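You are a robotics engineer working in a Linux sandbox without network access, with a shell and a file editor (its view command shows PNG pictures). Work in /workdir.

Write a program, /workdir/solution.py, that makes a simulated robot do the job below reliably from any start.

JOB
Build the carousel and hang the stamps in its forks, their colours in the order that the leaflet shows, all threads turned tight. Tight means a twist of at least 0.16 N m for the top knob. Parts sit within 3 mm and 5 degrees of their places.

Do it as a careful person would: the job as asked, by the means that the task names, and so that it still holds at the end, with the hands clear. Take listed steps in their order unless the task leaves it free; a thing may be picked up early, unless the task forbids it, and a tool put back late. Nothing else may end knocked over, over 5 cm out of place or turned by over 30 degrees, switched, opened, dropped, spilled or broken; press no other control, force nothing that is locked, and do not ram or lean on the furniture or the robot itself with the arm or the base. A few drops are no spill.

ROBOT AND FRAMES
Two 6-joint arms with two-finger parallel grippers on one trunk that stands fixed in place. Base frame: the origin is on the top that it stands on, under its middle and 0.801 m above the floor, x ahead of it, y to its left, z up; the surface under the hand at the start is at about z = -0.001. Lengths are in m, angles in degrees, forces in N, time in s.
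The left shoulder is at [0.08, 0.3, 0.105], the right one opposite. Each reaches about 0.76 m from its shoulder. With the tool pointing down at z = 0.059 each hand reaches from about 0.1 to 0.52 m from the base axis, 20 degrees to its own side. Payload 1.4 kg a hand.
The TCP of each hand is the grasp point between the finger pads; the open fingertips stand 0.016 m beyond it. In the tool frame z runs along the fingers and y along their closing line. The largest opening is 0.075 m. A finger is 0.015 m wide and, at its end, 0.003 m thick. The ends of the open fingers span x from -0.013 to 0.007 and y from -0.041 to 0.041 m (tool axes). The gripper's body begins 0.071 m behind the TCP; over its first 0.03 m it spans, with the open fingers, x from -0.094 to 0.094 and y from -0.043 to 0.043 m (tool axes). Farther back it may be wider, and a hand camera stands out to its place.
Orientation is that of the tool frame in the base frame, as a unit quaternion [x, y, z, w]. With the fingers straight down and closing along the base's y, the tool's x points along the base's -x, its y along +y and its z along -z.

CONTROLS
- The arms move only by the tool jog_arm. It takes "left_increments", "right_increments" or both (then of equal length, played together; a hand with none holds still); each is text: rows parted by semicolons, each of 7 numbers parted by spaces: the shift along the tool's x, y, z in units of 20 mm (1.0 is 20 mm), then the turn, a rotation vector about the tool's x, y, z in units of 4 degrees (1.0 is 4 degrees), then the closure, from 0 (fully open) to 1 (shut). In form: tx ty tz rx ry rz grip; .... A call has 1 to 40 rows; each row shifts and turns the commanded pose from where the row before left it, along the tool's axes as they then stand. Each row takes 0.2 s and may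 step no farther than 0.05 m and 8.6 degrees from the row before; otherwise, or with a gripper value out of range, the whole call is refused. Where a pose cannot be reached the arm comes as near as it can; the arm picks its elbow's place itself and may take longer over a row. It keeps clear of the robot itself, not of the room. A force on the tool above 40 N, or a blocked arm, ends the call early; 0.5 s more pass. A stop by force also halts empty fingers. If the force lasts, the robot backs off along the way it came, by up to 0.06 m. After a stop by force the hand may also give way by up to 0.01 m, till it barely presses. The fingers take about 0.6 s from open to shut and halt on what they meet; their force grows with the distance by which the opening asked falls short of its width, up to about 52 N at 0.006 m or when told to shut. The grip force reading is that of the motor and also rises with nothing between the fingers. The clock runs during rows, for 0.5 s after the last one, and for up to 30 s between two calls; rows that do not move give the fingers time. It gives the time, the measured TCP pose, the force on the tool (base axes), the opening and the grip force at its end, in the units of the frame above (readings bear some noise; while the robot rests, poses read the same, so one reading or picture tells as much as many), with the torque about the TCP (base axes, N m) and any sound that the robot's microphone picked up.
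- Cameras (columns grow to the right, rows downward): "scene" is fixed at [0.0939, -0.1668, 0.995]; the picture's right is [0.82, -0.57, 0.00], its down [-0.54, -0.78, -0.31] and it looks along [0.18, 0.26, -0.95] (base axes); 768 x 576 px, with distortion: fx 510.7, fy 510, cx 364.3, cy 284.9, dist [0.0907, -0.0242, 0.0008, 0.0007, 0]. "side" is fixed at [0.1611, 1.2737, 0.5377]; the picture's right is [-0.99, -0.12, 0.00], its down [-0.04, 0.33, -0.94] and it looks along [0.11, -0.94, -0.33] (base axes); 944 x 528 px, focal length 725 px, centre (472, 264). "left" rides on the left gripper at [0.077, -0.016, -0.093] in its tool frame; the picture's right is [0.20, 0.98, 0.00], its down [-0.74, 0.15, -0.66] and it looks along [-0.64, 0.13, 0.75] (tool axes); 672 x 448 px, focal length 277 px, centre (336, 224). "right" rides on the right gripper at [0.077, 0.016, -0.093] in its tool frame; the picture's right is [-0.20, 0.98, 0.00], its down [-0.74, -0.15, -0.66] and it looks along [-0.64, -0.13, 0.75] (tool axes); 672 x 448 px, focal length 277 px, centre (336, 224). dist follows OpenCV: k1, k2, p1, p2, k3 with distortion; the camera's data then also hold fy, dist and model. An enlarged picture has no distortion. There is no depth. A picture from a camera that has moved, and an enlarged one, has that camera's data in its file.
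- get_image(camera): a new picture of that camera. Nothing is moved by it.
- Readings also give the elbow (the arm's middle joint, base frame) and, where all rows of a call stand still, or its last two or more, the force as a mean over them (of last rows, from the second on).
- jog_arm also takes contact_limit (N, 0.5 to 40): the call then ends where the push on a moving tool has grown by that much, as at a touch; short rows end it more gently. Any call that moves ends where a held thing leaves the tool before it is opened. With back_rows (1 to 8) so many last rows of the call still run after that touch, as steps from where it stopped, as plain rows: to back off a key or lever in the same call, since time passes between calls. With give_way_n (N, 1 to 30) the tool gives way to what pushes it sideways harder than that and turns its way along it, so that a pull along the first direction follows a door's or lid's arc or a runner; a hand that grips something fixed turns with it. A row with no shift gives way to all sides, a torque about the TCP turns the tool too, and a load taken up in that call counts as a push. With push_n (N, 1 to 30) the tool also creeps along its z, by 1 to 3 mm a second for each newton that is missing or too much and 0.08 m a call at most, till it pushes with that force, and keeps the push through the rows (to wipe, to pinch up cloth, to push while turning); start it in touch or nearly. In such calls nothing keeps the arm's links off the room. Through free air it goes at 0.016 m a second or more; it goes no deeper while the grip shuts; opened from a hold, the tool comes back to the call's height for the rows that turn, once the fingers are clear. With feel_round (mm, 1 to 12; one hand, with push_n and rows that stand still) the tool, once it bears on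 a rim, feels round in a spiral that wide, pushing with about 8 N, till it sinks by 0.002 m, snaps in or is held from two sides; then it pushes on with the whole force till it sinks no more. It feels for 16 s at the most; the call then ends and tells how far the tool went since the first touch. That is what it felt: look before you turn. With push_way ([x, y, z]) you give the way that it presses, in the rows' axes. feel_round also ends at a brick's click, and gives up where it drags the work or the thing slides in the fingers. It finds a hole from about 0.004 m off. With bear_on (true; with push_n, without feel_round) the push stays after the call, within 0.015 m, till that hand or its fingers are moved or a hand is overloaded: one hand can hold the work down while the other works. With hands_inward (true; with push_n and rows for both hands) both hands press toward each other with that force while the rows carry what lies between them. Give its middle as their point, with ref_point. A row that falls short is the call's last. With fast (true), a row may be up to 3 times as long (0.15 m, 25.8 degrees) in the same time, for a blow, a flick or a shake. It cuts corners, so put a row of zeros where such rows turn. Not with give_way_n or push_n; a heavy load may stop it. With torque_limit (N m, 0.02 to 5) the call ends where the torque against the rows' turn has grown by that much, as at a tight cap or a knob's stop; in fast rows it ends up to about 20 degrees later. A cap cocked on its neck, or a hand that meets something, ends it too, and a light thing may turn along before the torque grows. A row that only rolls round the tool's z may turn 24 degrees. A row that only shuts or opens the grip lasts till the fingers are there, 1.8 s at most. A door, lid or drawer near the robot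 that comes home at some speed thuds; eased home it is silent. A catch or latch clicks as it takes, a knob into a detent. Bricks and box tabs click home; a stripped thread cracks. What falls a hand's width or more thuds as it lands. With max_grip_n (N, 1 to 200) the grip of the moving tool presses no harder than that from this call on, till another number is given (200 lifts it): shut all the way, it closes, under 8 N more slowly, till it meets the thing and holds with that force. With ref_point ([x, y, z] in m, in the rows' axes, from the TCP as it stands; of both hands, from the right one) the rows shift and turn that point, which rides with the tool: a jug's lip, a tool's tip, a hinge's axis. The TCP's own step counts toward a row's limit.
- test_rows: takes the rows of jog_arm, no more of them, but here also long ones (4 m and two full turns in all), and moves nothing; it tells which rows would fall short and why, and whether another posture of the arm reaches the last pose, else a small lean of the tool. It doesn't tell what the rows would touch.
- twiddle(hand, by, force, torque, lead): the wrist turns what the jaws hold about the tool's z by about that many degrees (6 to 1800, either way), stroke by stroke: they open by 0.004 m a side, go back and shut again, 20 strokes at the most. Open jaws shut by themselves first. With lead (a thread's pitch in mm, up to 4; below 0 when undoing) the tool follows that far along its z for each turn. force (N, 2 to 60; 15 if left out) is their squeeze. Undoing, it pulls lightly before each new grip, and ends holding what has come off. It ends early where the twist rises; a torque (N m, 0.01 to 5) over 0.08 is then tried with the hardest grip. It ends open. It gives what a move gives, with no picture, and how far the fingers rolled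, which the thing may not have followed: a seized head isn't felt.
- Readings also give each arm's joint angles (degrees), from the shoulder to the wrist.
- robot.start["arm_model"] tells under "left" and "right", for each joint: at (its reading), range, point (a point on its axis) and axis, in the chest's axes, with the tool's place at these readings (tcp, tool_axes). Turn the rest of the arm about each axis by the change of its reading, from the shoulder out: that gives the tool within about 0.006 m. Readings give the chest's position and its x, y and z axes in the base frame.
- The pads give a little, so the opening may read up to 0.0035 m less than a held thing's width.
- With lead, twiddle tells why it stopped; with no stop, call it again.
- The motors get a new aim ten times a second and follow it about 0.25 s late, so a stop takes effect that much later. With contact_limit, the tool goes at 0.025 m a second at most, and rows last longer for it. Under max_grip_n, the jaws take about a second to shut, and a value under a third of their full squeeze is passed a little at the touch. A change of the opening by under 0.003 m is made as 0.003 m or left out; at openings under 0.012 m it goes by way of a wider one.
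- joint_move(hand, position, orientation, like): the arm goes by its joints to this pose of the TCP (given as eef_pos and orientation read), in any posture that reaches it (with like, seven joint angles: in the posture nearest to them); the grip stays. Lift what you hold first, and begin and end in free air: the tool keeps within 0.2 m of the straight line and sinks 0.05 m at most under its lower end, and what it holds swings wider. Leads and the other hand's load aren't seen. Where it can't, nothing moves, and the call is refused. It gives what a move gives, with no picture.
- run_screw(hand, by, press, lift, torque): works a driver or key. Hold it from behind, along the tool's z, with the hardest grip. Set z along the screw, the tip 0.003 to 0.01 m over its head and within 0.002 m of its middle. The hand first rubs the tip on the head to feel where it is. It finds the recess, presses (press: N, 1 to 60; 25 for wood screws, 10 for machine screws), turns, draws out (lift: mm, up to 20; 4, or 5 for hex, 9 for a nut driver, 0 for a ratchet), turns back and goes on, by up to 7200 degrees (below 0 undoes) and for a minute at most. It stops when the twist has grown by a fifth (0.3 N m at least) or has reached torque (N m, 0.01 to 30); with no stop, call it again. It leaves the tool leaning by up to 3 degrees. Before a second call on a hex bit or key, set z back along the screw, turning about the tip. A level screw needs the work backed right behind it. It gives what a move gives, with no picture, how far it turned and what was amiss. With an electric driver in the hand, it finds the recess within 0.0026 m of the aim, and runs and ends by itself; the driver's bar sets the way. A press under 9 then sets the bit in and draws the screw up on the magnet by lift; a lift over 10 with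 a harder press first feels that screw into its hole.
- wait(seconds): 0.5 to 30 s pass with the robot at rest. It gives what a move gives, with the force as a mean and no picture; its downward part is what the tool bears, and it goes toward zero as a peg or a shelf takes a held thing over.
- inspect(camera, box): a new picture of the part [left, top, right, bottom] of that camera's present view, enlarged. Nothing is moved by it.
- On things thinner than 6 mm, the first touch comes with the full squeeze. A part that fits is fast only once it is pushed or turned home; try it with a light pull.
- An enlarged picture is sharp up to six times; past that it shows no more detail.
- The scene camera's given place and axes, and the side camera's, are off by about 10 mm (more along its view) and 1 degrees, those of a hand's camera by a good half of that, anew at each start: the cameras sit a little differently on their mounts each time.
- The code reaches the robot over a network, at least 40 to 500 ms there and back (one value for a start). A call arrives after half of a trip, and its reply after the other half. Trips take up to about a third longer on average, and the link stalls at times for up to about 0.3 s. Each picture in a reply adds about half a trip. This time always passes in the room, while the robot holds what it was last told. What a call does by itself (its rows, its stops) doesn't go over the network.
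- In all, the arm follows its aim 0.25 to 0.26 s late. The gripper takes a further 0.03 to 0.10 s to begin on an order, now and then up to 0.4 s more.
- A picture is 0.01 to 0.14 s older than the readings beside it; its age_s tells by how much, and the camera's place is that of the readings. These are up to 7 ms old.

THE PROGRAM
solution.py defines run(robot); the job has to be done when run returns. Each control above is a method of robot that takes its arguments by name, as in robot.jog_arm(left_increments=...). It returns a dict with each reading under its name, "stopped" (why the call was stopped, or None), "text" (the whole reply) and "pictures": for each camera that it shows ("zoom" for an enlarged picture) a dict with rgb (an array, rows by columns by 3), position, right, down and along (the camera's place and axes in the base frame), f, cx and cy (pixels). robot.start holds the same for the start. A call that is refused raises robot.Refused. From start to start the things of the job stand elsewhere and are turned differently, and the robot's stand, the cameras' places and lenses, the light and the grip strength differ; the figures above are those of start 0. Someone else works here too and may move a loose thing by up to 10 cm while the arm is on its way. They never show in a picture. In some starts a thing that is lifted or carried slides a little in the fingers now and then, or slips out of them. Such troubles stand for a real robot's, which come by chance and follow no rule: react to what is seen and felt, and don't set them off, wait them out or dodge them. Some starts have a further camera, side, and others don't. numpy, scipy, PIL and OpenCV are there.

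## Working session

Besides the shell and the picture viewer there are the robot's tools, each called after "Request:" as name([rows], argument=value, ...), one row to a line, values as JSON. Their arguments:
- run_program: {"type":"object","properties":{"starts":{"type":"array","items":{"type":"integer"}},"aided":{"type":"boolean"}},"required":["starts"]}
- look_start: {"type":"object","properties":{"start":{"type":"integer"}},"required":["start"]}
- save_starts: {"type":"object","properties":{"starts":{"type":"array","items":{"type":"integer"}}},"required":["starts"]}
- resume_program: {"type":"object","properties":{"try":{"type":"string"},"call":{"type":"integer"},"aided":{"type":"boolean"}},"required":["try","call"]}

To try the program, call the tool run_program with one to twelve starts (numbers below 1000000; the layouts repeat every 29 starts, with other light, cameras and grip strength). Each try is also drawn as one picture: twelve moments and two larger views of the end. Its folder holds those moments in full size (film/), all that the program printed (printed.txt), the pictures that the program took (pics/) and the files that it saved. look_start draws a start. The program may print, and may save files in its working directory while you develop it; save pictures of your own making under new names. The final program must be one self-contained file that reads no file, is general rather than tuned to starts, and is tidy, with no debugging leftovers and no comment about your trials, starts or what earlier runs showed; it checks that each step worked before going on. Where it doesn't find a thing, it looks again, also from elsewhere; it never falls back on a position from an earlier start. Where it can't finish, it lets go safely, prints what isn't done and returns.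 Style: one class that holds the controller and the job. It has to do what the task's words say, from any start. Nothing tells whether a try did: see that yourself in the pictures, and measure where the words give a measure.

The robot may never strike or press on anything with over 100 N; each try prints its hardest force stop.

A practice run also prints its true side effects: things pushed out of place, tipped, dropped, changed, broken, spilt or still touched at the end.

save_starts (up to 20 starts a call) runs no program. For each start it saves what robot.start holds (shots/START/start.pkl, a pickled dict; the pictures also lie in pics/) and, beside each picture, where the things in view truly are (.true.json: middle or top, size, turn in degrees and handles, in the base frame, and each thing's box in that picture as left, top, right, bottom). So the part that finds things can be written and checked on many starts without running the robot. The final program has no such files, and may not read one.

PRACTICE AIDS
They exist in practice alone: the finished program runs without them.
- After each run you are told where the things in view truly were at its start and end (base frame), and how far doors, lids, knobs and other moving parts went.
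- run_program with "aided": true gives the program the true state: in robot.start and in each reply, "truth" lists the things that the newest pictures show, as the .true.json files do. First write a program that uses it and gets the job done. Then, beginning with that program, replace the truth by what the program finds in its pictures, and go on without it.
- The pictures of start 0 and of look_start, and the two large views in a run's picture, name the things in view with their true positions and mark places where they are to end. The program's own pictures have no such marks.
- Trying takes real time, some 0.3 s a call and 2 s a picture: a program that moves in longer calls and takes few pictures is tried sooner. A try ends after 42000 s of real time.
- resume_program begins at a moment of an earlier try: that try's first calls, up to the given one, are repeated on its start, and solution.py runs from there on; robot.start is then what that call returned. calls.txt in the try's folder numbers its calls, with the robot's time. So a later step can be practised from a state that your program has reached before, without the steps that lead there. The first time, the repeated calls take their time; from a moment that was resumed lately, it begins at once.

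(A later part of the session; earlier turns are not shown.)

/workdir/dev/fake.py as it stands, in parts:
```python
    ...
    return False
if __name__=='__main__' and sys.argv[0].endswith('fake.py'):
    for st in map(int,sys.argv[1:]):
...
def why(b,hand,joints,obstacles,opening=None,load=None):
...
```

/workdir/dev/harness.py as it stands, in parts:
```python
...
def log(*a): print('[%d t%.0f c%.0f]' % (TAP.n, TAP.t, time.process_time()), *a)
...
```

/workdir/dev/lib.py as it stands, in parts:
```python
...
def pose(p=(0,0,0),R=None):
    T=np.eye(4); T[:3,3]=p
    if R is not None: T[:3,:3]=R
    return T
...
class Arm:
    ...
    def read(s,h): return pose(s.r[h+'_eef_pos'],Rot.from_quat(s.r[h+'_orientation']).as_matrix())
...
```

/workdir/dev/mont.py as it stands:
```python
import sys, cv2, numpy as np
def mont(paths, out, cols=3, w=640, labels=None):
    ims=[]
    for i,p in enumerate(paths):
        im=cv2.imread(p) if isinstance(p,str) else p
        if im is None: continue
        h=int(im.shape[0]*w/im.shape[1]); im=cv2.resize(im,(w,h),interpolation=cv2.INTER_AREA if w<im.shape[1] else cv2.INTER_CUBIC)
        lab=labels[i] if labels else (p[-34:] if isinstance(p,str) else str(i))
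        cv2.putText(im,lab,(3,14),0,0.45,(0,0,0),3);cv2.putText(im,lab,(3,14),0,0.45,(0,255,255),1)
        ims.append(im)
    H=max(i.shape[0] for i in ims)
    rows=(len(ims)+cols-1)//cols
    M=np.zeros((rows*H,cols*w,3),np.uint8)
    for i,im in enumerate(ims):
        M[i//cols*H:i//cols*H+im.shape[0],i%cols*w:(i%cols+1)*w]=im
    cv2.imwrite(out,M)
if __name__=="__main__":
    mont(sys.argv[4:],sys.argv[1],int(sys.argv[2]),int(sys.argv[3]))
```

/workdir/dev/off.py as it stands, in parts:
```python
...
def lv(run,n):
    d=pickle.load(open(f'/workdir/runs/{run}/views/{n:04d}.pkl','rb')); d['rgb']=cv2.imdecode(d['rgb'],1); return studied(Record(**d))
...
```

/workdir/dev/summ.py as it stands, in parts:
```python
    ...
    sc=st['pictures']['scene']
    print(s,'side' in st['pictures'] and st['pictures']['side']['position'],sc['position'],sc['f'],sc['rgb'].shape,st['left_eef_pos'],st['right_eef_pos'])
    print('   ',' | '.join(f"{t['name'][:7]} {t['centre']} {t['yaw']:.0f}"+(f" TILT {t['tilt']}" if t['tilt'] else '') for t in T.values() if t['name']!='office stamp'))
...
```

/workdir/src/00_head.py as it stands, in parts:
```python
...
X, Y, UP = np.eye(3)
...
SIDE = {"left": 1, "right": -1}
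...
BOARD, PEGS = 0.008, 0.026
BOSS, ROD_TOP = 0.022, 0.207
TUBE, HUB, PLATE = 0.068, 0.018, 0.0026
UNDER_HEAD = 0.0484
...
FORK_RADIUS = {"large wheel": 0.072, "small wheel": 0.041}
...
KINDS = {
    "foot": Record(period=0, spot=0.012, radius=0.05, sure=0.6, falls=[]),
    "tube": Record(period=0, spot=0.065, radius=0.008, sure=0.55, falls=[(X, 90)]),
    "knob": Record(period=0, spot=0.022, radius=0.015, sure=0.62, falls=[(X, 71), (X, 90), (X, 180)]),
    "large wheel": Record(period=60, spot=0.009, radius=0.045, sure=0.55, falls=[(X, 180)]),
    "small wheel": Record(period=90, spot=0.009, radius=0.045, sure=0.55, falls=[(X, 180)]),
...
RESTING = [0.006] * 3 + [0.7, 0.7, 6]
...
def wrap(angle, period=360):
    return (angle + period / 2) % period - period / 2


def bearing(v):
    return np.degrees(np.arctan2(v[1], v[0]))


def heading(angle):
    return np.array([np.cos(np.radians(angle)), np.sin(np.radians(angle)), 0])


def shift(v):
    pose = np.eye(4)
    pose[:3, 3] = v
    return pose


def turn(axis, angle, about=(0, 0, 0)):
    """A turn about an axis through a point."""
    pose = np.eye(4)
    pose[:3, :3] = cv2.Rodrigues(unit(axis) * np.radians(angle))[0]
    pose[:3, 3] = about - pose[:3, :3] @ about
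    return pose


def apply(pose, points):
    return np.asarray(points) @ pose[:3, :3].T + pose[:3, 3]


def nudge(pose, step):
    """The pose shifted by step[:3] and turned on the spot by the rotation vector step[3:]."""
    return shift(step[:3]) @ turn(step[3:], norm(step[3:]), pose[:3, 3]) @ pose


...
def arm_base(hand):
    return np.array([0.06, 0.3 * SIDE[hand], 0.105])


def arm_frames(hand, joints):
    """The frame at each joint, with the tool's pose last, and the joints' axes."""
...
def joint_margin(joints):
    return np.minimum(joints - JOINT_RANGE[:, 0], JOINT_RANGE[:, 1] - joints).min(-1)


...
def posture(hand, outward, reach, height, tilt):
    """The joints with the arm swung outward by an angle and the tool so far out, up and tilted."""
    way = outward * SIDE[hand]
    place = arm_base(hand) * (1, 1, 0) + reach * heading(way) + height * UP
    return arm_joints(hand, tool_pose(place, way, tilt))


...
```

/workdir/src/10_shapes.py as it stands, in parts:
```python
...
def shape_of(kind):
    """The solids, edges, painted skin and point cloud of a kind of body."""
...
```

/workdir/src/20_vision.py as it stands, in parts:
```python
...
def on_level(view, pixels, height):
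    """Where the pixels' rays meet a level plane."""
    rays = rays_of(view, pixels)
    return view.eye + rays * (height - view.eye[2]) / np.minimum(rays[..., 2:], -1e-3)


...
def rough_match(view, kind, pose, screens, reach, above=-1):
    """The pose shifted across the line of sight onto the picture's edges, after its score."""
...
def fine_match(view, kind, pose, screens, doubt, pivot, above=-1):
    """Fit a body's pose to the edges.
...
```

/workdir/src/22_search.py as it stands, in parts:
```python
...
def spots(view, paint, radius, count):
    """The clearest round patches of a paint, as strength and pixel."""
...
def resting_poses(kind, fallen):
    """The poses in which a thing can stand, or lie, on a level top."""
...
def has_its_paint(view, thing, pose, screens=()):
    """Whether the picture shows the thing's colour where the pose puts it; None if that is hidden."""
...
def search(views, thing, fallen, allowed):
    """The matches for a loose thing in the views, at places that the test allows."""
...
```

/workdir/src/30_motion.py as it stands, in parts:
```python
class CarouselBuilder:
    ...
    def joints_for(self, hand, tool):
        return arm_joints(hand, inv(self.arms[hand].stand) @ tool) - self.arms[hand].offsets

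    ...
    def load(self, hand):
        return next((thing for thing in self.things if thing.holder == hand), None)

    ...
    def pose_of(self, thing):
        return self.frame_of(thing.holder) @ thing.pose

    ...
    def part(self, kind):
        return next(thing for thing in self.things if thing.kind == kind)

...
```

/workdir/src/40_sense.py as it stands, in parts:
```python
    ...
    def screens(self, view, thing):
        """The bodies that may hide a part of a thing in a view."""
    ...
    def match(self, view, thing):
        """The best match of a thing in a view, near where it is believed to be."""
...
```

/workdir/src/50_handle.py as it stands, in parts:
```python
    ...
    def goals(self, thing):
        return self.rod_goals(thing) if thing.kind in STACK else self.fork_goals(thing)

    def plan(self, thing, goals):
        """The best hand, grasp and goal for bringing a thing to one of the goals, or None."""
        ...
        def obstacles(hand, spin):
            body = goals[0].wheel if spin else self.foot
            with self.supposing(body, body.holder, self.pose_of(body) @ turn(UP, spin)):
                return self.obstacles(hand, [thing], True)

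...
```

```bash
cd /workdir && dev/L 018_start4 | grep -v "find .* True\|stroke" | awk -F'[][ ]' '{n=$2+0; if(n>0) l=n} l>=735 && l<=860' | cut -c1-170 | head -70; grep -E '^(78[5-9]|79[0-4]) ' runs/018_start4/joints.txt | cut -c1-100
```

```text
[749 t1184 c86] PICK white stamp left cost 1.8 pick -10/38 place -76/37 [433. 243. 71.] [294. -25. 130.] 0
[752 t1193 c87] see white stamp [0.69] [1.6 -0.3 4. -0.1 -0.8 0.4]
[754 t1195 c87] see white stamp [0.74] [0.8 1.2 -0.3 -0. -0.3 0.1]
[758 t1201 c87] see white stamp [0.78] [0.8 -0.7 0.4 -0.5 0.1 -0.5]
[761 t1205 c87] fork [35. -2.5 8.3] [-0.1 -0. 1.1] [0.75, 0.76]
[763 t1208 c88] fork [25.9 -0.8 9.6] [-0. -0.5 0.1] [0.75, 0.66]
[766 t1212 c88] fork [0.9 0.2 7.4] [0.3 -2. -3.3] [0.71, 0.64]
[774 t1221 c88] fork [2.2 -0.1 0.9] [-0.2 0.9 -0.7] [0.74, 0.62]
[775 t1223 c89] PICK white stamp right cost 10.0 pick 100/38 place 11/39 [293. -30. 197.] [261. -76. 131.] 90
[778 t1236 c90] see white stamp [0.69] [-0.9 3. -1.5 -0.1 0.1 -0.]
[780 t1238 c90] see white stamp [0.77] [-0.9 2.1 -0.9 1.4 -0.4 -0.5]
[784 t1242 c90] see white stamp [0.89] [-0.3 0.9 -0.1 -1.8 -1.1 -0.5]
[785 t1242 c91] fork [4.9 -0.1 3.] [1.8 2.6 178.2] [0.79, 0.71]
[788 t1248 c91] fork [21.8 1.8 9.] [0.1 -40. 94.9] [0.69, 0.6]
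Looking again: the right arm cannot reach.
[793 t1255 c92] shows red stamp None [0.0]
[793 t1255 c92] shows orange stamp False [0.37]
[793 t1255 c92] shows yellow stamp False [0.19]
[793 t1255 c92] shows green stamp False [0.18]
[793 t1255 c93] shows blue stamp False [0.12]
[793 t1255 c93] shows black stamp None [0.0]
[793 t1255 c93] shows red stamp False [0.33]
[793 t1255 c93] shows orange stamp False [0.19]
[793 t1255 c93] shows yellow stamp False [0.17]
[793 t1255 c93] shows green stamp False [0.11]
[793 t1255 c93] shows blue stamp None [0.0]
[793 t1255 c93] shows black stamp None [0.0]
[793 t1255 c93] shows red stamp False [0.2]
[793 t1255 c93] shows orange stamp False [0.18]
[793 t1255 c93] shows yellow stamp False [0.12]
[793 t1255 c93] shows green stamp None [0.0]
[793 t1255 c93] shows blue stamp None [0.0]
[793 t1255 c93] shows black stamp False [0.34]
[793 t1255 c93] shows red stamp False [0.2]
[793 t1255 c93] shows orange stamp False [0.27]
[793 t1255 c93] shows yellow stamp None [0.0]
[793 t1255 c93] shows green stamp None [0.0]
[793 t1255 c94] shows blue stamp False [0.36]
[793 t1255 c94] shows black stamp False [0.17]
[793 t1255 c94] shows red stamp False [0.27]
[793 t1255 c94] shows orange stamp None [0.0]
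[793 t1255 c94] shows yellow stamp None [0.0]
[793 t1255 c94] shows green stamp False [0.35]
[793 t1255 c94] shows blue stamp False [0.17]
[793 t1255 c94] shows black stamp False [0.18]
[793 t1255 c94] shows red stamp None [0.0]
[793 t1255 c94] shows orange stamp None [0.0]
[793 t1255 c94] shows yellow stamp False [0.32]
[793 t1255 c94] shows green stamp False [0.16]
[793 t1255 c94] shows blue stamp False [0.17]
[793 t1255 c94] shows black stamp False [0.1]
[793 t1255 c94] shows red stamp None [0.0]
[793 t1255 c94] shows orange stamp False [0.37]
[793 t1255 c95] shows yellow stamp False [0.19]
[793 t1255 c95] shows green stamp False [0.18]
[793 t1255 c95] shows blue stamp False [0.12]
[793 t1255 c95] shows black stamp None [0.0]
[807 t1261 c98] find orange stamp False False
[807 t1261 c98] find yellow stamp False False
[807 t1261 c99] find green stamp False False
[812 t1275 c100] PICK white stamp right cost 6.8 pick 102/0 place 82/0 [205. 8. 15.] [145. 134. 18.] 0
[815 t1281 c100] see white stamp [0.0] [0. 0. 0. 0. 0. 0.]
Looking again: the white stamp is not where it was.
[820 t1295 c101] shows red stamp False [0.78]
[820 t1295 c101] shows orange stamp False [0.78]
[820 t1295 c101] shows yellow stamp False [0.74]
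[820 t1295 c101] shows green stamp False [0.71]
[820 t1295 c101] shows black stamp False [0.62]
[820 t1295 c101] shows red stamp False [0.83]
[820 t1295 c101] shows orange stamp False [0.71]
787 -1 1 57.721 -13.42 104.662 59.85 116.155 42.237 40.451 19.039 68.643 88.606 61.975 -10.591 57.72
789 -1 1 57.721 -13.42 104.662 59.85 116.155 42.237 40.553 18.737 68.59 88.87 60.229 -9.867 57.721 -
790 1 1 -125.0 -0.422 84.753 67.669 90.0 0.0 -125.601 -0.766 85.237 68.003 89.785 -0.208 -125.0 -0.4
791 -1 1 -125.0 -0.422 84.753 67.669 90.0 0.0 40.566 18.752 68.571 88.868 60.23 -9.853 -125.0 -0.422
794 -1 1 -125.0 -0.422 84.753 67.669 90.0 0.0 44.953 16.414 71.329 87.907 60.138 -11.05 -125.0 -0.42
```

```bash
cd /workdir && dev/L 018_start4 | grep -v "find .* True\|stroke" | awk -F'[][ ]' '{n=$2+0; if(n>0) l=n} l>=170 && l<=480' | grep -v " see " | cut -c1-130 | head -90
```

```text
[170 t265 c30] rod [-0.6 -0.1 201.6] lean 0.3 [0.75, 0.79, 0.69, 0.84]
[175 t274 c31] rod [-0.3 0. 89.1] lean 0.2 [0.79, 0.78, 0.82, 0.84, 0.91, 0.63]
[176 t277 c31] PICK red stamp left cost 2.1 pick -50/28 place -34/28 [404. 102. 67.] [241. -46. 46.] 0
[192 t302 c32] fork [38.7 -3.8 13.] [0.1 0.5 2.8] [0.71, 0.79]
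[195 t305 c33] fork [25.3 0.6 8.2] [-0.4 -0.2 -0.2] [0.73, 0.82]
[198 t310 c33] fork [3.1 0.2 9.6] [-0.2 -0. 0.2] [0.71, 0.72]
[203 t317 c33] fork [-2.9 0.2 -1.4] [0.3 -0.1 0.] [0.67, 0.78]
[204 t319 c34] PICK black stamp left cost 2.3 pick -10/28 place -84/27 [316. 51. 70.] [301. -12. 45.] 0
[216 t335 c35] fork [34.5 0.6 10.1] [-0.7 0.2 0.2] [0.75, 0.77]
[218 t337 c35] fork [26.2 -1.4 8.7] [-0. 0.2 -0.4] [0.75, 0.74]
[221 t342 c36] fork [2.6 0.9 9.6] [-0.3 0.2 0.5] [0.73, 0.74]
[227 t349 c36] fork [-0.1 -0.2 -1.4] [-0.8 1.8 -0.2] [0.74, 0.47]
[228 t352 c37] PICK orange stamp left cost 6.5 pick -50/28 place -4/27 [419. 175. 68.] [243. -121. 45.] 0
[237 t364 c37] PICK red stamp right cost 13.8 pick 10/38 place -20/38 [238. -51. 109.] [266. -22. 45.] -30
[249 t383 c38] fork [2.3 0. 0.9] [-5. 2. -6.2] [0.62, 0.6]
[251 t387 c39] fork [1.7 -1.7 4.2] [0.9 -1.1 -0.8] [0.7, 0.66]
[257 t395 c39] fork [-3. -0.6 -1.4] [0.7 -0.7 -0.3] [0.64, 0.65]
[261 t412 c41] fork [28.7 -4.1 12.1] [-0.3 -0.3 1.7] [0.77, 0.74]
[264 t415 c41] fork [25.2 0.3 8.5] [-0.7 -0.1 0.2] [0.78, 0.71]
[267 t419 c41] fork [3. 0.4 8.6] [-1. -0. -0.2] [0.77, 0.71]
[272 t426 c42] fork [-0.3 -0.3 -0.5] [0.5 0.7 -0.1] [0.76, 0.73]
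[273 t428 c42] PICK orange stamp left cost 9.2 pick 0/28 place -90/27 [227. -84. 110.] [301. -11. 45.] -90
[282 t437 c43] fork [0.2 1.3 3.8] [-0.4 1.9 -0.2] [0.77, 0.73]
[284 t445 c44] fork [3.7 -0.6 5.6] [-2.2 -0.4 1.2] [0.8, 0.69]
[291 t454 c44] fork [-1. -0.6 0.3] [-0.4 0.6 0.8] [0.78, 0.69]
[292 t456 c45] PICK yellow stamp left cost 2.5 pick -20/28 place -35/27 [371. 261. 67.] [241. -47. 45.] 0
[303 t474 c46] fork [33.8 -1.6 8.1] [-2.2 -0.1 3.1] [0.78, 0.76]
[307 t478 c46] fork [26.3 -0.2 9.8] [-1.3 1. 0.1] [0.76, 0.71]
[311 t483 c47] fork [0.8 1.1 9.1] [-1.5 0.6 -0.3] [0.8, 0.7]
[318 t492 c47] fork [-0.6 0.5 0.6] [-0.2 1. -0.1] [0.77, 0.74]
[319 t494 c48] PICK blue stamp right cost 3.9 pick 90/28 place 86/28 [292. 153. 71.] [304. -155. 45.] 0
[331 t522 c49] fork [37.2 -3.4 6.9] [0.5 1.7 0.] [0.77, 0.78]
[336 t528 c50] fork [25.7 0.8 8.6] [1. 1.2 -0.3] [0.74, 0.81]
[341 t534 c50] fork [4.5 -1.7 9.4] [1.1 0.7 0.9] [0.75, 0.7]
[349 t544 c51] fork [-2.6 -2.8 -1.3] [1.1 0.9 -2.1] [0.75, 0.6]
[350 t547 c51] PICK blue stamp right cost 3.9 pick 80/28 place 82/27 [305. -153. 111.] [308. -152. 45.] 0
[360 t556 c52] fork [0.8 0. 1.8] [0.8 2.6 1.1] [0.76, 0.67]
[362 t558 c52] fork [0.2 0.8 3.7] [1.2 1.4 0.4] [0.79, 0.69]
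[367 t565 c53] fork [3.9 -5.3 1.] [1.8 1.2 -2.5] [0.77, 0.59]
[368 t567 c53] PICK blue stamp right cost 4.2 pick 80/28 place 82/27 [303. -155. 110.] [308. -147. 42.] 0
[379 t576 c54] fork [1.2 -0.8 3.2] [1.6 2. 0.3] [0.76, 0.71]
[381 t578 c54] fork [0.5 0.8 4.1] [1.2 1.5 0.1] [0.76, 0.74]
[386 t585 c55] fork [4. -3.9 1.8] [1.3 1. -1.8] [0.77, 0.59]
[387 t587 c55] PICK blue stamp right cost 3.5 pick 80/28 place 82/27 [303. -154. 111.] [307. -146. 42.] 0
[397 t596 c56] fork [1.9 0.1 4.4] [1.4 1.6 0.9] [0.76, 0.67]
[399 t598 c56] fork [0.9 0.7 4.1] [1.1 1.3 0.4] [0.76, 0.72]
[404 t605 c57] fork [-0.3 0.2 0.2] [0.1 0.5 0.] [0.77, 0.67]
[405 t607 c57] PICK green stamp left cost 6.3 pick -40/38 place 3/38 [304. 279. 67.] [241. -113. 44.] 0
[420 t637 c59] fork [35.8 -2.1 8.1] [-0.6 -0.4 -0.4] [0.74, 0.67]
[424 t641 c59] fork [23.6 0.4 7.3] [-0.1 -0.2 0.5] [0.76, 0.72]
[428 t647 c60] fork [-0.1 -0.4 7.2] [-0.3 0.3 0.1] [0.74, 0.65]
[433 t654 c60] fork [0.8 -1. 0.1] [0.1 0.3 -0.2] [0.77, 0.66]
[434 t656 c61] PICK tube right cost 7.9 pick -90/42 place 38/42 [159. -416. 63.] [303. -82. 109.] 0
[451 t691 c62] rod [-1. -2.6 224.5] lean 0.4 [0.75, 0.63, 0.7, 0.73]
[457 t697 c62] rod [-1.1 -0. 211.8] lean 0.4 [0.74, 0.59, 0.72, 0.75]
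[460 t699 c62] rod [0.8 0.6 212.1] lean 0.3 [0.73, 0.63, 0.82, 0.72]
[466 t704 c63] rod [0.3 0.1 211.2] lean 0.1 [0.75, 0.62, 0.76, 0.73]
[469 t708 c63] rod [-0.5 -0.6 198.1] lean 0.7 [0.76, 0.67, 0.79, 0.88]
[474 t717 c63] rod [-0.7 -0.4 107.9] lean 0.3 [0.68, 0.73, 0.83, 0.68]
[475 t720 c63] PICK small wheel right cost 0.4 pick -40/35 place 53/35 [270. -428. 24.] [303. -79. 177.] 0
```

```bash
cd /workdir && python3 dev/mont.py dev/m1.png 2 700 runs/018_start4/ov/0{349,367,386,404}_*; grep -E '^(341|349|360|362|367|386|404) [lr]' runs/018_start4/match.txt
```

```text
341 right blue stamp 0.75 [-0.5 -0.3  0.5 -0.3 -0.5 -0.4]
341 right large wheel 0.70 [-0.4  1.9 -0.4  0.2  0.2 -0.8]
349 right blue stamp 0.75 [ 0.2 -0.3 -1.5  1.   0.1  0.3]
349 right large wheel 0.60 [ 0.2 -4.   1.4  0.8  0.4  2.3]
360 right blue stamp 0.76 [-0.  -0.1  0.1 -0.   0.  -0. ]
360 right large wheel 0.67 [-0.2  4.  -0.9 -1.6 -0.6 -3.2]
362 right blue stamp 0.79 [ 0.2  0.4 -0.6 -0.  -0.  -0. ]
362 right large wheel 0.69 [ 0.4 -1.5  0.2  0.3  0.3 -0.6]
367 right blue stamp 0.77 [-0.  -0.8 -2.5  0.7 -0.   0. ]
367 right large wheel 0.59 [ 1.9  4.9 -3.5  1.   0.8  2.5]
386 right blue stamp 0.77 [-0.  -1.1 -2.9  0.8 -0.  -0. ]
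386 right large wheel 0.59 [ 1.7  5.5 -3.4  1.1  0.3  1.8]
404 right blue stamp 0.77 [ 0.5 -0.8 -2.4  0.5 -0.  -0. ]
404 right large wheel 0.67 [ 0.4 -1.1 -0.1  1.4 -0.8 -0.1]
```

View /workdir/dev/m1.png

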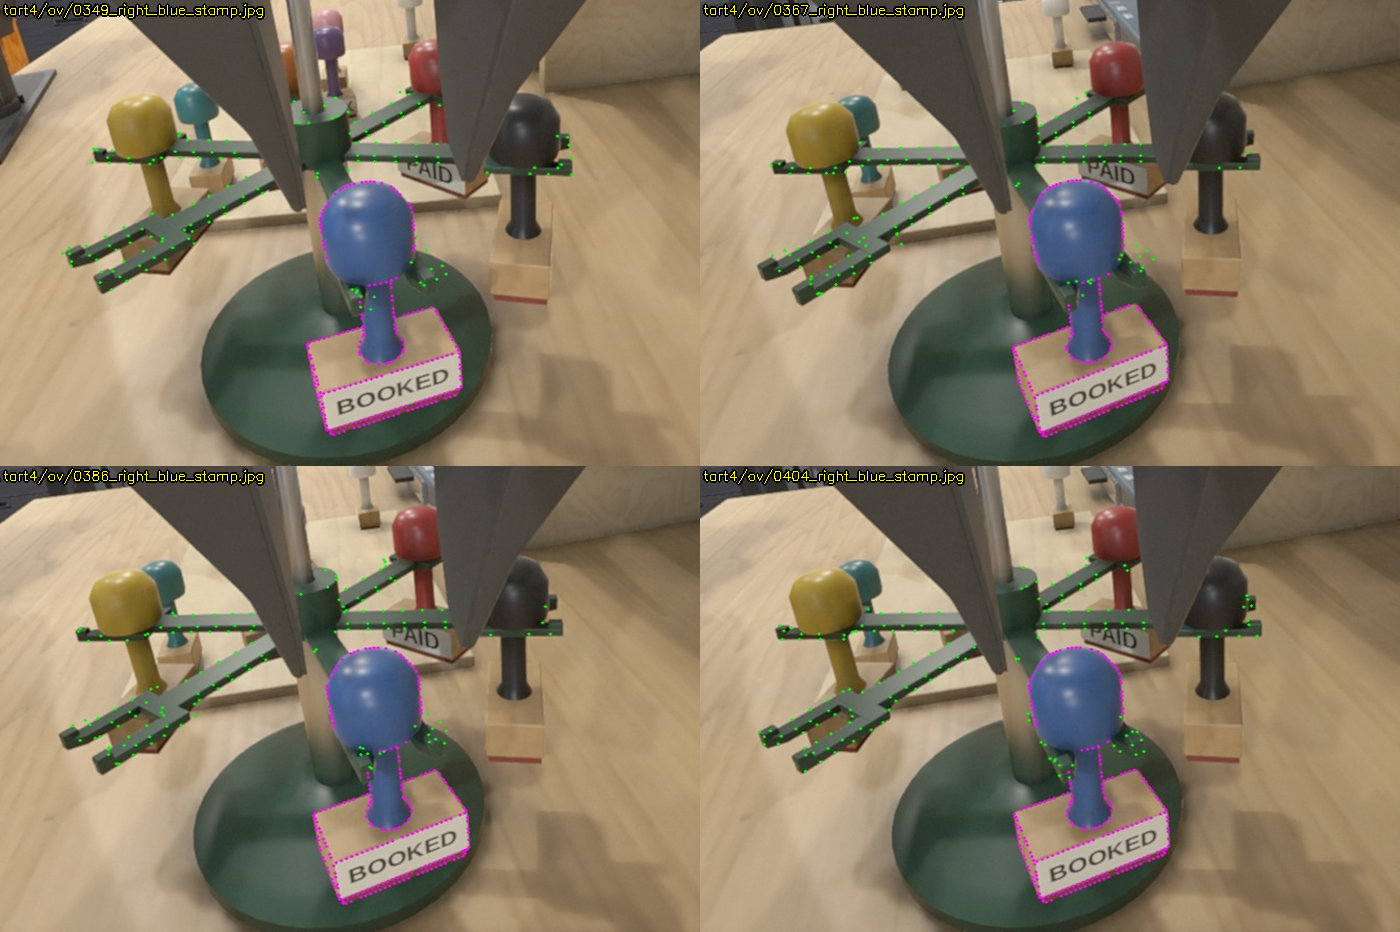

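```bash
cd /workdir && cat >> dev/off.py <<'E'
class _R:
    class Refused(Exception): pass
def load_mark(run,n,cls=None):
    state,start,_=pickle.load(open(f'/workdir/runs/{run}/mark_{n:04d}.pkl','rb'))
    b=object.__new__(cls or CarouselBuilder); b.robot=_R(); b.robot.start=start; vars(b).update(state); return b
E
cat > /tmp/t.py <<'E'
exec(open('/workdir/dev/off.py').read())
import re
cv2.setNumThreads(1)
R=[]
def hop(view,kind,best,screens,doubt,pivot,n):
    rng=np.random.default_rng(0)
    for k in range(n):
        cov=inv(best.weight/40+np.diag(1/np.square(doubt)))
        step=np.linalg.cholesky(cov)@rng.normal(size=6)
        m=fine_match(view,kind,nudge(best.pose@shift(pivot),step)@shift(-pivot),screens,doubt,pivot)
        if m.score>best.score: best=m
    return best
for run in ('018_start4','018_start6','018_start11'):
    L=open(f'runs/{run}/log.txt').read()
    for m in re.finditer(r'\[(\d+) t\d+ c\d+\]  fork \[',L):
        n=int(m[1])
        if not os.path.exists(f'runs/{run}/mark_{n+1:04d}.pkl') or n>1000: continue
        b=load_mark(run,n+1); v=lv(run,n); name=glob.glob(f'runs/{run}/ov/{n:04d}*')[0].split('_')[-2]
        st=next(t for t in b.things if t.name==name+' stamp'); w=st.holder
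        seat=shift(FORK_RADIUS[w.kind]*heading(st.fork)+PLATE*UP)@turn(UP,st.fork)
        t0=time.time(); a=b.match(v,w); s=b.match(v,st); t1=time.time()
        piv=apply(inv(b.pose_of(w)),a.centre); c=hop(v,w.kind,a,b.screens(v,w),[0.004]*3+[1,1,5],piv,10); t2=time.time()
        e=lambda W: apply(inv(W@seat)@s.pose,UNDER_HEAD*UP)*1000
        R.append(np.r_[apply(inv(seat)@st.pose,UNDER_HEAD*UP)*1000,e(a.pose),e(c.pose)])
        print(run[4:],n,name[:3],R[-1][:3].round(1),'%.2f'%a.score,e(a.pose).round(1),'%.2f'%c.score,e(c.pose).round(1))
print(np.mean(R,0),np.std(R,0),t1-t0,t2-t1)
E
python3 /tmp/t.py | sed 's/  */ /g'
```

```text
start4 203 red [-2.9 0.2 -1.4] 0.78 [-3.1 -0. -1.3] 0.79 [-2.9 -0. -1.2]
start4 227 bla [-0.1 -0.2 -1.4] 0.72 [0.1 0.1 0.2] 0.74 [-0.8 -0.2 -0.1]
start4 257 red [-3. -0.6 -1.4] 0.66 [-3.2 -0.6 -1.5] 0.66 [-2.9 -0.6 -1.3]
start4 272 ora [-0.3 -0.3 -0.5] 0.73 [-0.6 -0.2 -0.8] 0.73 [-0.8 -0.2 -0.9]
start4 291 ora [-1. -0.6 0.3] 0.70 [ 0.8 -0.5 1.1] 0.71 [-1. -1.1 0.2]
start4 318 yel [-0.6 0.5 0.6] 0.76 [-0.5 0.5 0.7] 0.76 [-0.5 0.5 0.7]
start4 349 blu [-2.6 -2.8 -1.3] 0.67 [ 1. -1.7 0.8] 0.74 [-0.4 -0.8 0.1]
start4 367 blu [ 3.9 -5.3 1. ] 0.64 [ 8.9 -5.2 4.2] 0.67 [ 5.5 -1.8 3.1]
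start4 386 blu [ 4. -3.9 1.8] 0.65 [ 2.8 -2. 1.4] 0.68 [-0.5 0.1 -0.1]
start4 404 blu [-0.3 0.2 0.2] 0.69 [-1.6 0.5 -0.7] 0.70 [-0.9 0.4 -0.3]
start4 433 gre [ 0.8 -1. 0.1] 0.70 [ 2.2 -1.5 0.9] 0.70 [ 2.1 -1.4 0.9]
start4 774 whi [ 2.2 -0.1 0.9] 0.62 [2.3 0. 1. ] 0.62 [2.3 0. 1. ]
start6 272 ora [-1.1 0.1 -0. ] 0.76 [-0.2 0.1 0.3] 0.77 [-1.5 -0.3 -0.4]
start6 295 red [-1.3 -0.7 -0.4] 0.71 [-0.2 -0.6 0.2] 0.75 [-2.1 -1.1 -0.8]
start6 320 bla [-0.5 -0.1 -0.2] 0.71 [-0.8 -0.3 -0.4] 0.71 [-1.2 -0.5 -0.6]
start6 344 yel [-2.7 -0.3 -0.4] 0.71 [-0.7 -1.1 0.3] 0.71 [-0.7 -1.1 0.3]
start6 364 ora [-1. -0.4 -0. ] 0.71 [-2. -0.7 -0.7] 0.73 [-2.3 -0.7 -0.8]
start6 392 gre [-0.9 -0.3 0.4] 0.73 [-1.3 -0.2 0.2] 0.73 [-1.3 -0.2 0.2]
start6 436 gre [-1.5 -0.3 -0.4] 0.71 [-1.4 -0.3 -0.1] 0.73 [-1.2 -0.3 -0. ]
start6 463 blu [-2.2 0.5 -0.8] 0.72 [-2.8 0.4 -1.3] 0.74 [-2.8 0.4 -1.2]
start6 801 tea [1.8 0.2 1.2] 0.62 [2. 0.1 1.4] 0.62 [2. 0.1 1.4]
start6 827 pur [-0.9 0.5 0.6] 0.64 [-1.9 0.5 0.3] 0.65 [-1.3 0.5 0.6]
start6 844 pur [ 2. -0.7 0.5] 0.63 [ 2.7 -1.4 1. ] 0.63 [ 2.7 -1.4 1. ]
start6 872 whi [ 0.7 -0.5 1.3] 0.62 [ 0.7 -0.5 1.3] 0.63 [ 1.3 -0.5 1.6]
start6 894 pur [ 2.4 -0.3 0.3] 0.62 [ 2.5 -0.2 0.5] 0.66 [ 2.5 -0.4 0.7]
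start6 914 pur [ 3.1 -0.3 0.7] 0.62 [ 3.3 -0.3 0.8] 0.63 [ 3.1 -0.3 0.8]
start6 932 pur [2.1 0.6 0.4] 0.66 [2.4 0.6 0.6] 0.66 [2.5 0.6 0.6]
start6 960 pin [0.4 0.4 0.5] 0.60 [0.6 0.6 0.6] 0.60 [0.6 0.6 0.6]
start11 338 ora [-0.1 0.3 -0.1] 0.75 [-0.4 0.3 -0.3] 0.76 [0.1 0.3 0. ]
start11 367 yel [ 0.1 -3. 1.1] 0.74 [-0.2 -0.2 0.9] 0.76 [-0.2 -0.3 1. ]
start11 385 yel [ 0.7 -1.9 0.7] 0.68 [0.9 0.6 0.8] 0.77 [0.5 0.6 0.8]
start11 412 gre [-0.9 -0.1 -0.3] 0.68 [-1.3 0.1 -0.7] 0.68 [-1.3 0.1 -0.7]
start11 434 yel [0.2 0.3 0.5] 0.69 [1.8 0.2 1.8] 0.71 [0.7 0.3 1.1]
start11 465 bla [-0.1 0.4 -0.5] 0.73 [-0.7 0.1 -1. ] 0.73 [-0.7 0.1 -1. ]
start11 518 red [-2.1 -0.6 -0.5] 0.68 [-2. -0.3 -0.4] 0.69 [-2.2 -0.3 -0.5]
start11 540 ora [0.7 1.1 0.2] 0.68 [0.7 1.1 0.2] 0.69 [ 0.3 1.2 -0.2]
start11 571 blu [ 0.1 -0.2 -0.3] 0.71 [-0.2 -0.3 -0.4] 0.72 [-0.2 -0.3 -0.3]
[-0.04 -0.52 0.09 0.29 -0.33 0.32 -0.09 -0.22 0.17] [1.77 1.28 0.78 2.24 1.05 1.05 1.88 0.64 0.92] 0.4237093925476074 0.2907145023345947
```

```bash
cd /workdir && cat > dev/R <<'E'
#!/bin/bash
# usage: R runprefix from to [grep -v pattern]
/workdir/dev/L $1 | grep -v "find .* True\|shows${4:+\\|$4}" | awk -F'[][ ]' -v a=$2 -v b=$3 '{n=$2+0; if(n>0) l=n} l>=a && l<=b' | cut -c1-150
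E
chmod +x dev/R; dev/R 018_start6 478 520; echo; dev/R 018_start11 150 310 see; grep -E '^(494) ' runs/018_start6/match.txt
```

```text
[483 t706 c64] rod [-0.8 0.6 211.1] lean 0.2 [0.82, 0.81, 0.82, 0.64]
[486 t708 c65] rod [0.2 -0. 211.3] lean 0.1 [0.82, 0.73, 0.82, 0.69]
[489 t710 c65] rod [-0.4 -0.1 199.] lean 0.2 [0.77, 0.96, 0.88, 0.66]
[494 t720 c65] rod [2.9 4.3 107.] lean 0.2 [0.79, 0.74, 0.83, 0.71]
Looking again: the tube is not in its place.
[520 t760 c70] rod [0.2 0.6 107.9] lean 0.7 [0.86, 0.61, 0.85, 0.64]

[158 t185 c33] find large wheel False False
[176 t205 c38] PICK tube left cost 4.9 pick -80/57 place -15/57 [139. -197. 59.] [261. 130. 56.] 0
[192 t236 c39] rod [0.1 -0.4 219.4] lean 0.9 [0.83, 0.71, 0.97, 0.64]
[198 t241 c39] rod [-0.7 1. 211.3] lean 0.4 [0.86, 0.82, 0.97, 0.67]
[201 t242 c40] rod [0. -0.2 211.] lean 0.2 [0.78, 0.8, 0.98, 0.68]
[204 t245 c40] rod [-0.6 0.5 200.] lean 0.2 [0.79, 0.93, 0.94, 0.71]
[209 t256 c40] rod [0.3 0.3 20.] lean 0.1 [0.69, 0.81, 0.7, 0.88]
[210 t258 c41] PICK large wheel right cost 3.6 pick 40/42 place 59/42 [278. -66. 25.] [260. 129. 122.] 0
[227 t287 c42] rod [-4.8 -3.5 223.2] lean 1.3 [0.79, 0.68, 0.61, 0.73]
[233 t292 c43] rod [-0. 0.4 209.6] lean 0.1 [0.8, 0.0, 0.65, 0.69]
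[236 t295 c43] rod [-0.3 1. 202.4] lean 0.7 [0.78, 0.0, 0.67, 0.77]
[241 t304 c44] rod [0.5 2. 77.9] lean 0.6 [0.79, 0.73, 0.25, 0.8, 0.73, 0.53]
Looking again: the large wheel is not in its place.
[274 t346 c51] rod [-0. 0.2 83.7] lean 0.5 [0.82, 0.82, 0.37, 0.84, 0.88, 0.61]
Looking again: the large wheel is not in its place.
[306 t388 c58] rod [-0.1 0. 86.7] lean 0.5 [0.79, 0.82, 0.63, 0.85, 0.84, 0.77]
[307 t391 c59] PICK orange stamp left cost 2.4 pick 50/28 place -62/28 [318. 432. 67.] [217. 189. 44.] 0
494 left tube 0.79 [ 0.1 -0.8 -0.3  0.1 -0.1 -0.1]
494 left foot 0.74 [-5.6 -3.4 -0.5  0.2 -0.1 -0.1]
494 right tube 0.83 [ 1.8  2.1  0.3  0.7 -0.6 -0.5]
494 right foot 0.71 [ 3.7  4.6 -0.1 -0.1  0.1 -0.1]
```

```bash
cd /workdir && python3 dev/mont.py dev/m1.png 3 500 runs/018_start6/ov/049[34]_* runs/018_start11/ov/02{26,27,32,33,35,36,40}_*; grep -E '^(227|233|236|241) [lr]' runs/018_start11/match.txt
```

```text
227 right large wheel 0.79 [-0.   0.4  0.1  0.1 -0.1  0.2]
227 right foot 0.68 [ 0.5 -0.4 -0.  -0.  -0.   0. ]
227 left large wheel 0.61 [-4.3  3.4 -3.1 -0.4  0.8  0.7]
227 left foot 0.73 [-0.2  1.1 -4.5 -0.   0.3  0.2]
233 right large wheel 0.80 [ 0.6 -0.3  0.1 -0.  -0.2 -0.2]
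233 right foot 0.00 [0. 0. 0. 0. 0. 0.]
233 left large wheel 0.65 [-0.3 -1.  -4.9 -0.5  0.7 -0.4]
233 left foot 0.69 [-4.9  2.  -2.1 -0.2  0.  -0.2]
236 right large wheel 0.78 [-0.6  0.3  0.1  0.2  0.   0.2]
236 right foot 0.00 [0. 0. 0. 0. 0. 0.]
236 left large wheel 0.67 [-0.5 -1.5 -3.9 -0.2  0.9 -0. ]
236 left foot 0.77 [-2.   0.1 -1.7 -0.1  0.3  0.1]
241 right large wheel 0.79 [-1.3  3.2 -2.3  0.6 -0.2 16.5]
241 right foot 0.73 [-0.4  4.5  1.3  0.1  0.2  0.2]
241 right tube 0.25 [ 1.3  7.8 -4.3  0.1  0.   0.1]
241 left large wheel 0.80 [-2.   0.1 -7.6  0.2  0.5 16.2]
241 left foot 0.73 [-1.7 -0.  -7.5 -0.1  0.3  0.2]
241 left tube 0.53 [-4.8  1.4 10.5 -0.   0.3  0.4]
```

View /workdir/dev/m1.png

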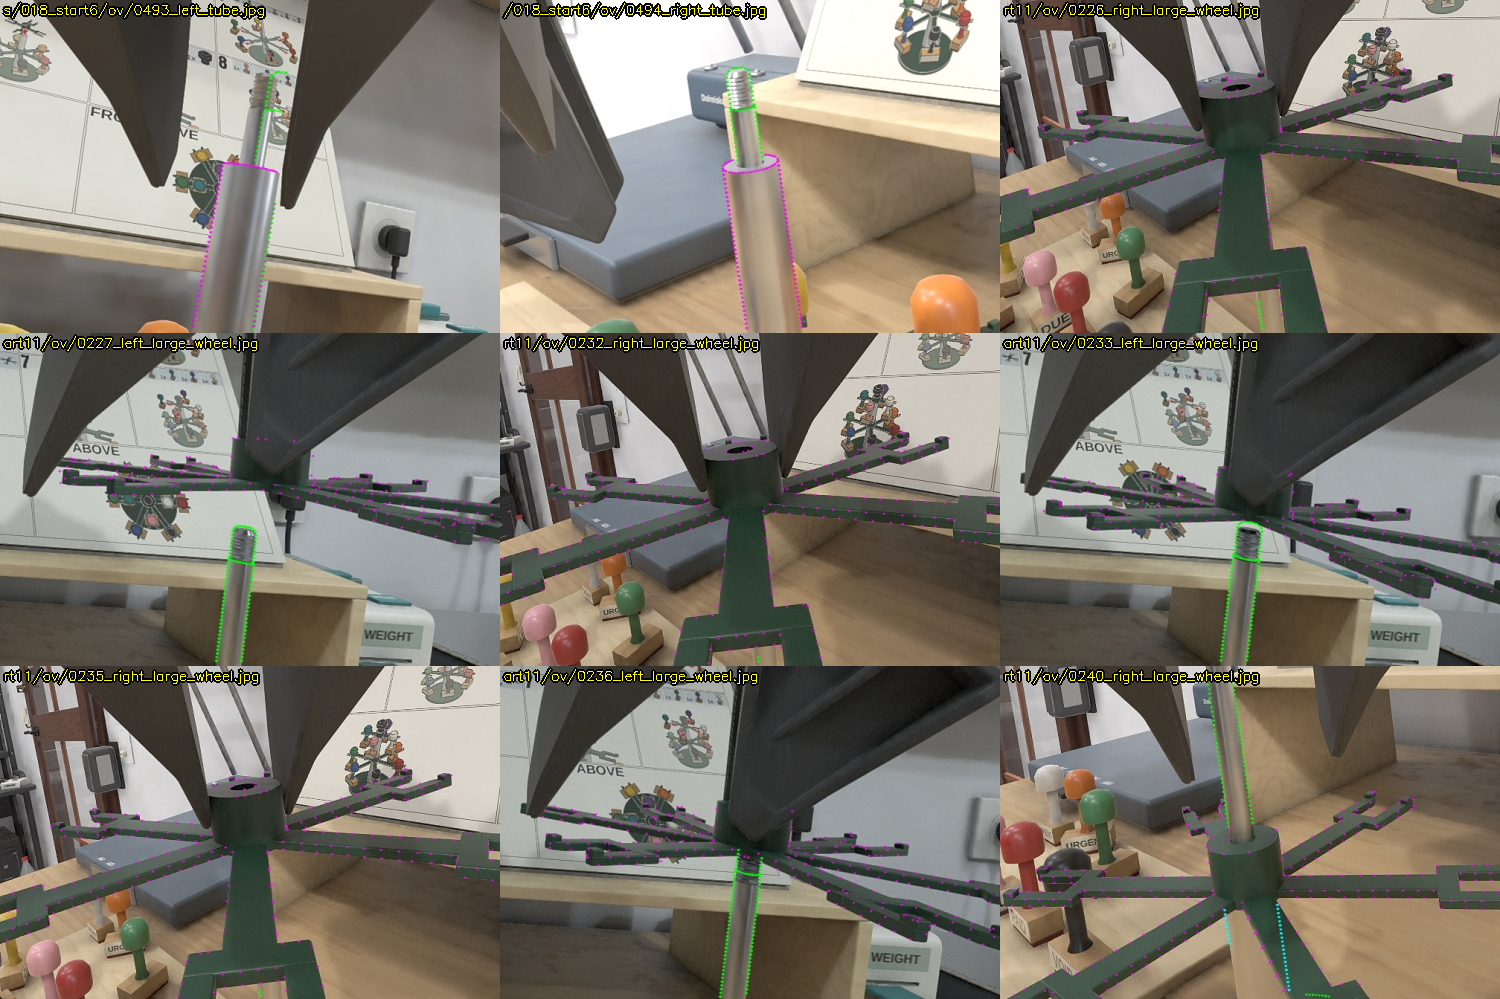

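```bash
cd /workdir && cat runs/018_start11/marks.txt | tr '\n' ' ' | sed 's/ 0[0-9]* / /g'; cat > /tmp/t.py <<'E'
exec(open('/workdir/dev/fake.py').read().replace("__name__=='__main__'","False"))
ms=[int(l.split()[0]) for l in open('runs/018_start11/marks.txt')]
b=load_mark('018_start11',ms[0]); w=b.part('large wheel')
v=lv('018_start11',110); print(v.aim,v.radius,w.pose[:3,3])
print([(round(float(s),2),(on_level(v,p,0.009)[:2]*1000).round()) for s,p in spots(v,w.paint,0.045,15)])
print([(m.score,m.pose[:3,3]) for m in search([v],w,False,lambda p:True)])
m=b.match(v,w); print(m.score,has_its_paint(v,w,m.pose))
b=load_mark('018_start11',max(m for m in ms if m<639)); hand='left'; point=apply(b.foot.pose,ROD_TOP*UP); print(b.load('right').name,b.load('right').pose)
p=b.plan(b.load('right'),b.goals(b.load('right'))); T=shift(p.goal.entry)@p.goal.pose@inv(p.grasp); T=arm_frames('right',b.joints_for('right',T))[0][-1]
b.reply['right_eef_pos']=T[:3,3]; b.reply['right_orientation']=Rotation.from_matrix(T[:3,:3]).as_quat(); print(wrap(bearing(T[:3,1])-90))
outward = SIDE[hand] * bearing(point - arm_base(hand)); o=b.obstacles(hand); d=norm((point - arm_base(hand))[:2]); print(outward,d)
for gap, aside, tilt in product((0.15,), (0, 15, -15, 30,45), (48, 32)):
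    j = posture(hand, outward + aside, max(d - gap, 0.15), point[2] + 0.035, tilt); print(aside,tilt,joint_margin(j).round(),why(b,hand,j,o,0.075))
E
python3 /tmp/t.py | sed 's/  */ /g'
```

```text
128 176 188 210 222 270 302 307 320 339 351 368 386 397 413 435 446 466 478 494 505 519 541 553 572 583 604 635 660 689 710 728 746 764 782 800 818 836 [ 0.28 -0.06 0.01] 0.1340723933101609 [ 0.28 -0.06 0. ]
[(0.12, array([270., -73.]))]
[(np.float64(0.7594650369017493), array([ 0.28, -0.06, 0.01])), (np.float64(0.7596445914911216), array([ 0.28, -0.06, 0.01]))]
0.7777234953947475 True
small wheel [[-0.71 0.42 -0.57 0.01]
 [ 0.51 0.86 0. -0. ]
 [ 0.49 -0.29 -0.82 0.02]
 [ 0. 0. 0. 1. ]]
64.32529100571358
-40.1321888840995 0.263087063559092
0 48 18.0 {}
0 32 7.0 {'arm': (6, 34, [-80.0, 12.0, -77.0])}
15 48 18.0 {'arm': (24, 305, [-93.0, -50.0, -43.0])}
15 32 7.0 {'arm': (6, 24, [-80.0, -34.0, -77.0])}
-15 48 18.0 {'arm': (20, 165, [-93.0, 50.0, -43.0])}
-15 32 7.0 {'arm': (2, 119, [-93.0, 53.0, -48.0])}
30 48 18.0 {}
30 32 7.0 {'arm': (21, 260, [-92.0, -61.0, -62.0])}
45 48 18.0 {}
45 32 7.0 {}
```

```bash
cd /workdir && dev/L 018_start11 | grep "wheel" | head -5; cat > /tmp/t.py <<'E'
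exec(open('/workdir/dev/off.py').read())
b=load_mark('018_start11',128); w=b.part('large wheel'); c=w.pose[:3,3]
for n in list(range(86,127))+list(range(137,160)):
    if not os.path.exists(f'runs/018_start11/views/{n:04d}.pkl'): continue
    d=pickle.load(open(f'runs/018_start11/views/{n:04d}.pkl','rb'))
    if d['radius']<0.13 or norm(d['aim']-c)>0.2: continue
    v=lv('018_start11',n)
    print(n,v.aim,round(v.radius,2),[(round(float(s),2),(on_level(v,p,0.009)[:2]*1000).round()) for s,p in spots(v,w.paint,0.045,15)],[(round(m.score,2),m.pose[:2,3]*1000) for m in search([v],w,False,partial(b.allows,w))])
E
python3 /tmp/t.py | sed 's/  */ /g; s/array//g; s/np.float64//g'
```

```text
[110 t136 c23] find large wheel False False
[111 t136 c23] find small wheel True (array([312.92, -219.64, 14.75]), 0)
[127 t153 c25] find large wheel True (array([280.95, -63.22, 13.51]), 0)
[158 t185 c33] find large wheel False False
[159 t185 c33] find small wheel True (array([313.05, -219.72, 14.4]), 0)
96 [ 0.38 -0.2 0.03] 0.22 [(0.11, ([323., -40.])), (0.05, ([ 282., -220.]))] []
97 [0.38 0.06 0.03] 0.22 [(0.35, ([282., 121.])), (0.14, ([275., -66.])), (0.13, ([600., 27.]))] [((0.24), ([281. , -62.64]))]
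110 [ 0.28 -0.06 0.01] 0.13 [(0.12, ([270., -73.]))] [((0.76), ([280.34, -63. ])), ((0.76), ([280.34, -62.99]))]
123 [ 0.38 -0.2 0.03] 0.22 [(0.11, ([323., -40.])), (0.06, ([ 330., -221.]))] []
124 [0.38 0.06 0.03] 0.22 [(0.36, ([282., 121.])), (0.15, ([289., -61.])), (0.13, ([600., 27.]))] [((0.78), ([281.61, -63.38])), ((0.78), ([281.61, -63.38]))]
144 [ 0.38 -0.2 0.03] 0.22 [(0.11, ([323., -40.])), (0.06, ([ 330., -221.]))] []
145 [0.38 0.06 0.03] 0.22 [(0.36, ([282., 121.])), (0.16, ([275., -66.])), (0.12, ([600., 27.]))] [((0.24), ([281.09, -62.8 ]))]
158 [ 0.28 -0.06 0.01] 0.13 [(0.12, ([322., -39.])), (0.11, ([270., -73.]))] [((0.75), ([280.34, -62.99])), ((0.75), ([280.34, -62.99]))]
```

```bash
cd /workdir && cat > /tmp/t.py <<'E'
exec(open('/workdir/dev/off.py').read())
b=load_mark('018_start11',128); thing=b.part('large wheel'); kind=KINDS[thing.kind]; shape=shape_of(thing.kind); print(bearing(thing.pose[:3,0]))
view=lv('018_start11',97); pixel=spots(view,thing.paint,0.045,15)[1][1]
for rest in resting_poses(thing.kind,False):
    spot = apply(rest, kind.spot * UP)
    guess = shift(on_level(view, pixel, spot[2] + BOARD / 2) - spot) @ rest
    s,g=rough_match(view, thing.kind, guess, (), 0.008 + kind.radius / 2)
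    m=fine_match(view, thing.kind, g, (), RESTING, shape.middle)
    print('%.1f %.2f'%(bearing(rest[:3,0]),s),g[:3,3]*1000,'%.2f'%m.score,m.pose[:3,3]*1000,'%.1f'%bearing(m.pose[:3,0]))
print(view.cell,view.f,view.size)
E
python3 /tmp/t.py | sed 's/  */ /g; s/array//g; s/np.float64//g'
```

```text
30.839484910684344
0.0 0.26 [283.91 -90.78 3.83] 0.05 [284.38 -90.69 3.99] -0.2
3.3 0.26 [286.06 -88.31 4.69] 0.06 [285.84 -87.73 4.74] 2.5
6.5 0.26 [262.62 -56.88 1.96] 0.08 [262.14 -56.63 2.06] 5.7
9.8 0.27 [290.22 -47.6 10.42] 0.07 [290.33 -48.36 10.33] 10.0
13.0 0.34 [281.96 -62.26 6.54] 0.11 [281.16 -62.1 6.26] 14.2
16.3 0.43 [284.11 -59.78 7.4 ] 0.14 [283.69 -59.76 7.11] 17.2
19.5 0.46 [277.26 -54.35 6.17] 0.15 [277.24 -55.23 6.19] 20.2
22.8 0.52 [277.02 -57.7 5.73] 0.19 [277.34 -57.12 5.1 ] 23.4
26.0 0.56 [281.73 -65.61 6.1 ] 0.27 [281.7 -65.04 6.31] 28.4
29.3 0.79 [280.61 -62.79 6.12] 0.78 [280.7 -63.08 5.35] 30.9
32.6 0.79 [280.61 -62.79 6.12] 0.78 [280.71 -63.09 5.34] 30.9
35.8 0.58 [280.61 -62.79 6.12] 0.24 [281. -62.64 5.71] 34.4
39.1 0.54 [283.55 -58.38 7.41] 0.16 [283.78 -57.87 7.97] 38.7
42.3 0.49 [285.22 -62.6 7.38] 0.17 [286.04 -62.17 7.42] 41.0
45.6 0.39 [280.94 -67.55 5.67] 0.13 [280.73 -67.17 5.9 ] 45.5
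48.8 0.34 [285.55 -67.35 6.93] 0.13 [285.02 -66.52 6.78] 47.1
52.1 0.31 [285.82 -91.65 4.25] 0.11 [285.84 -91.99 4.07] 50.7
55.3 0.29 [266.03 -45.77 4.13] 0.08 [265.36 -45.97 4.06] 54.7
58.6 0.28 [265.56 -52.46 3.25] 0.08 [266.72 -51.15 3.57] 58.1
2 1428.5 [768 576]
```

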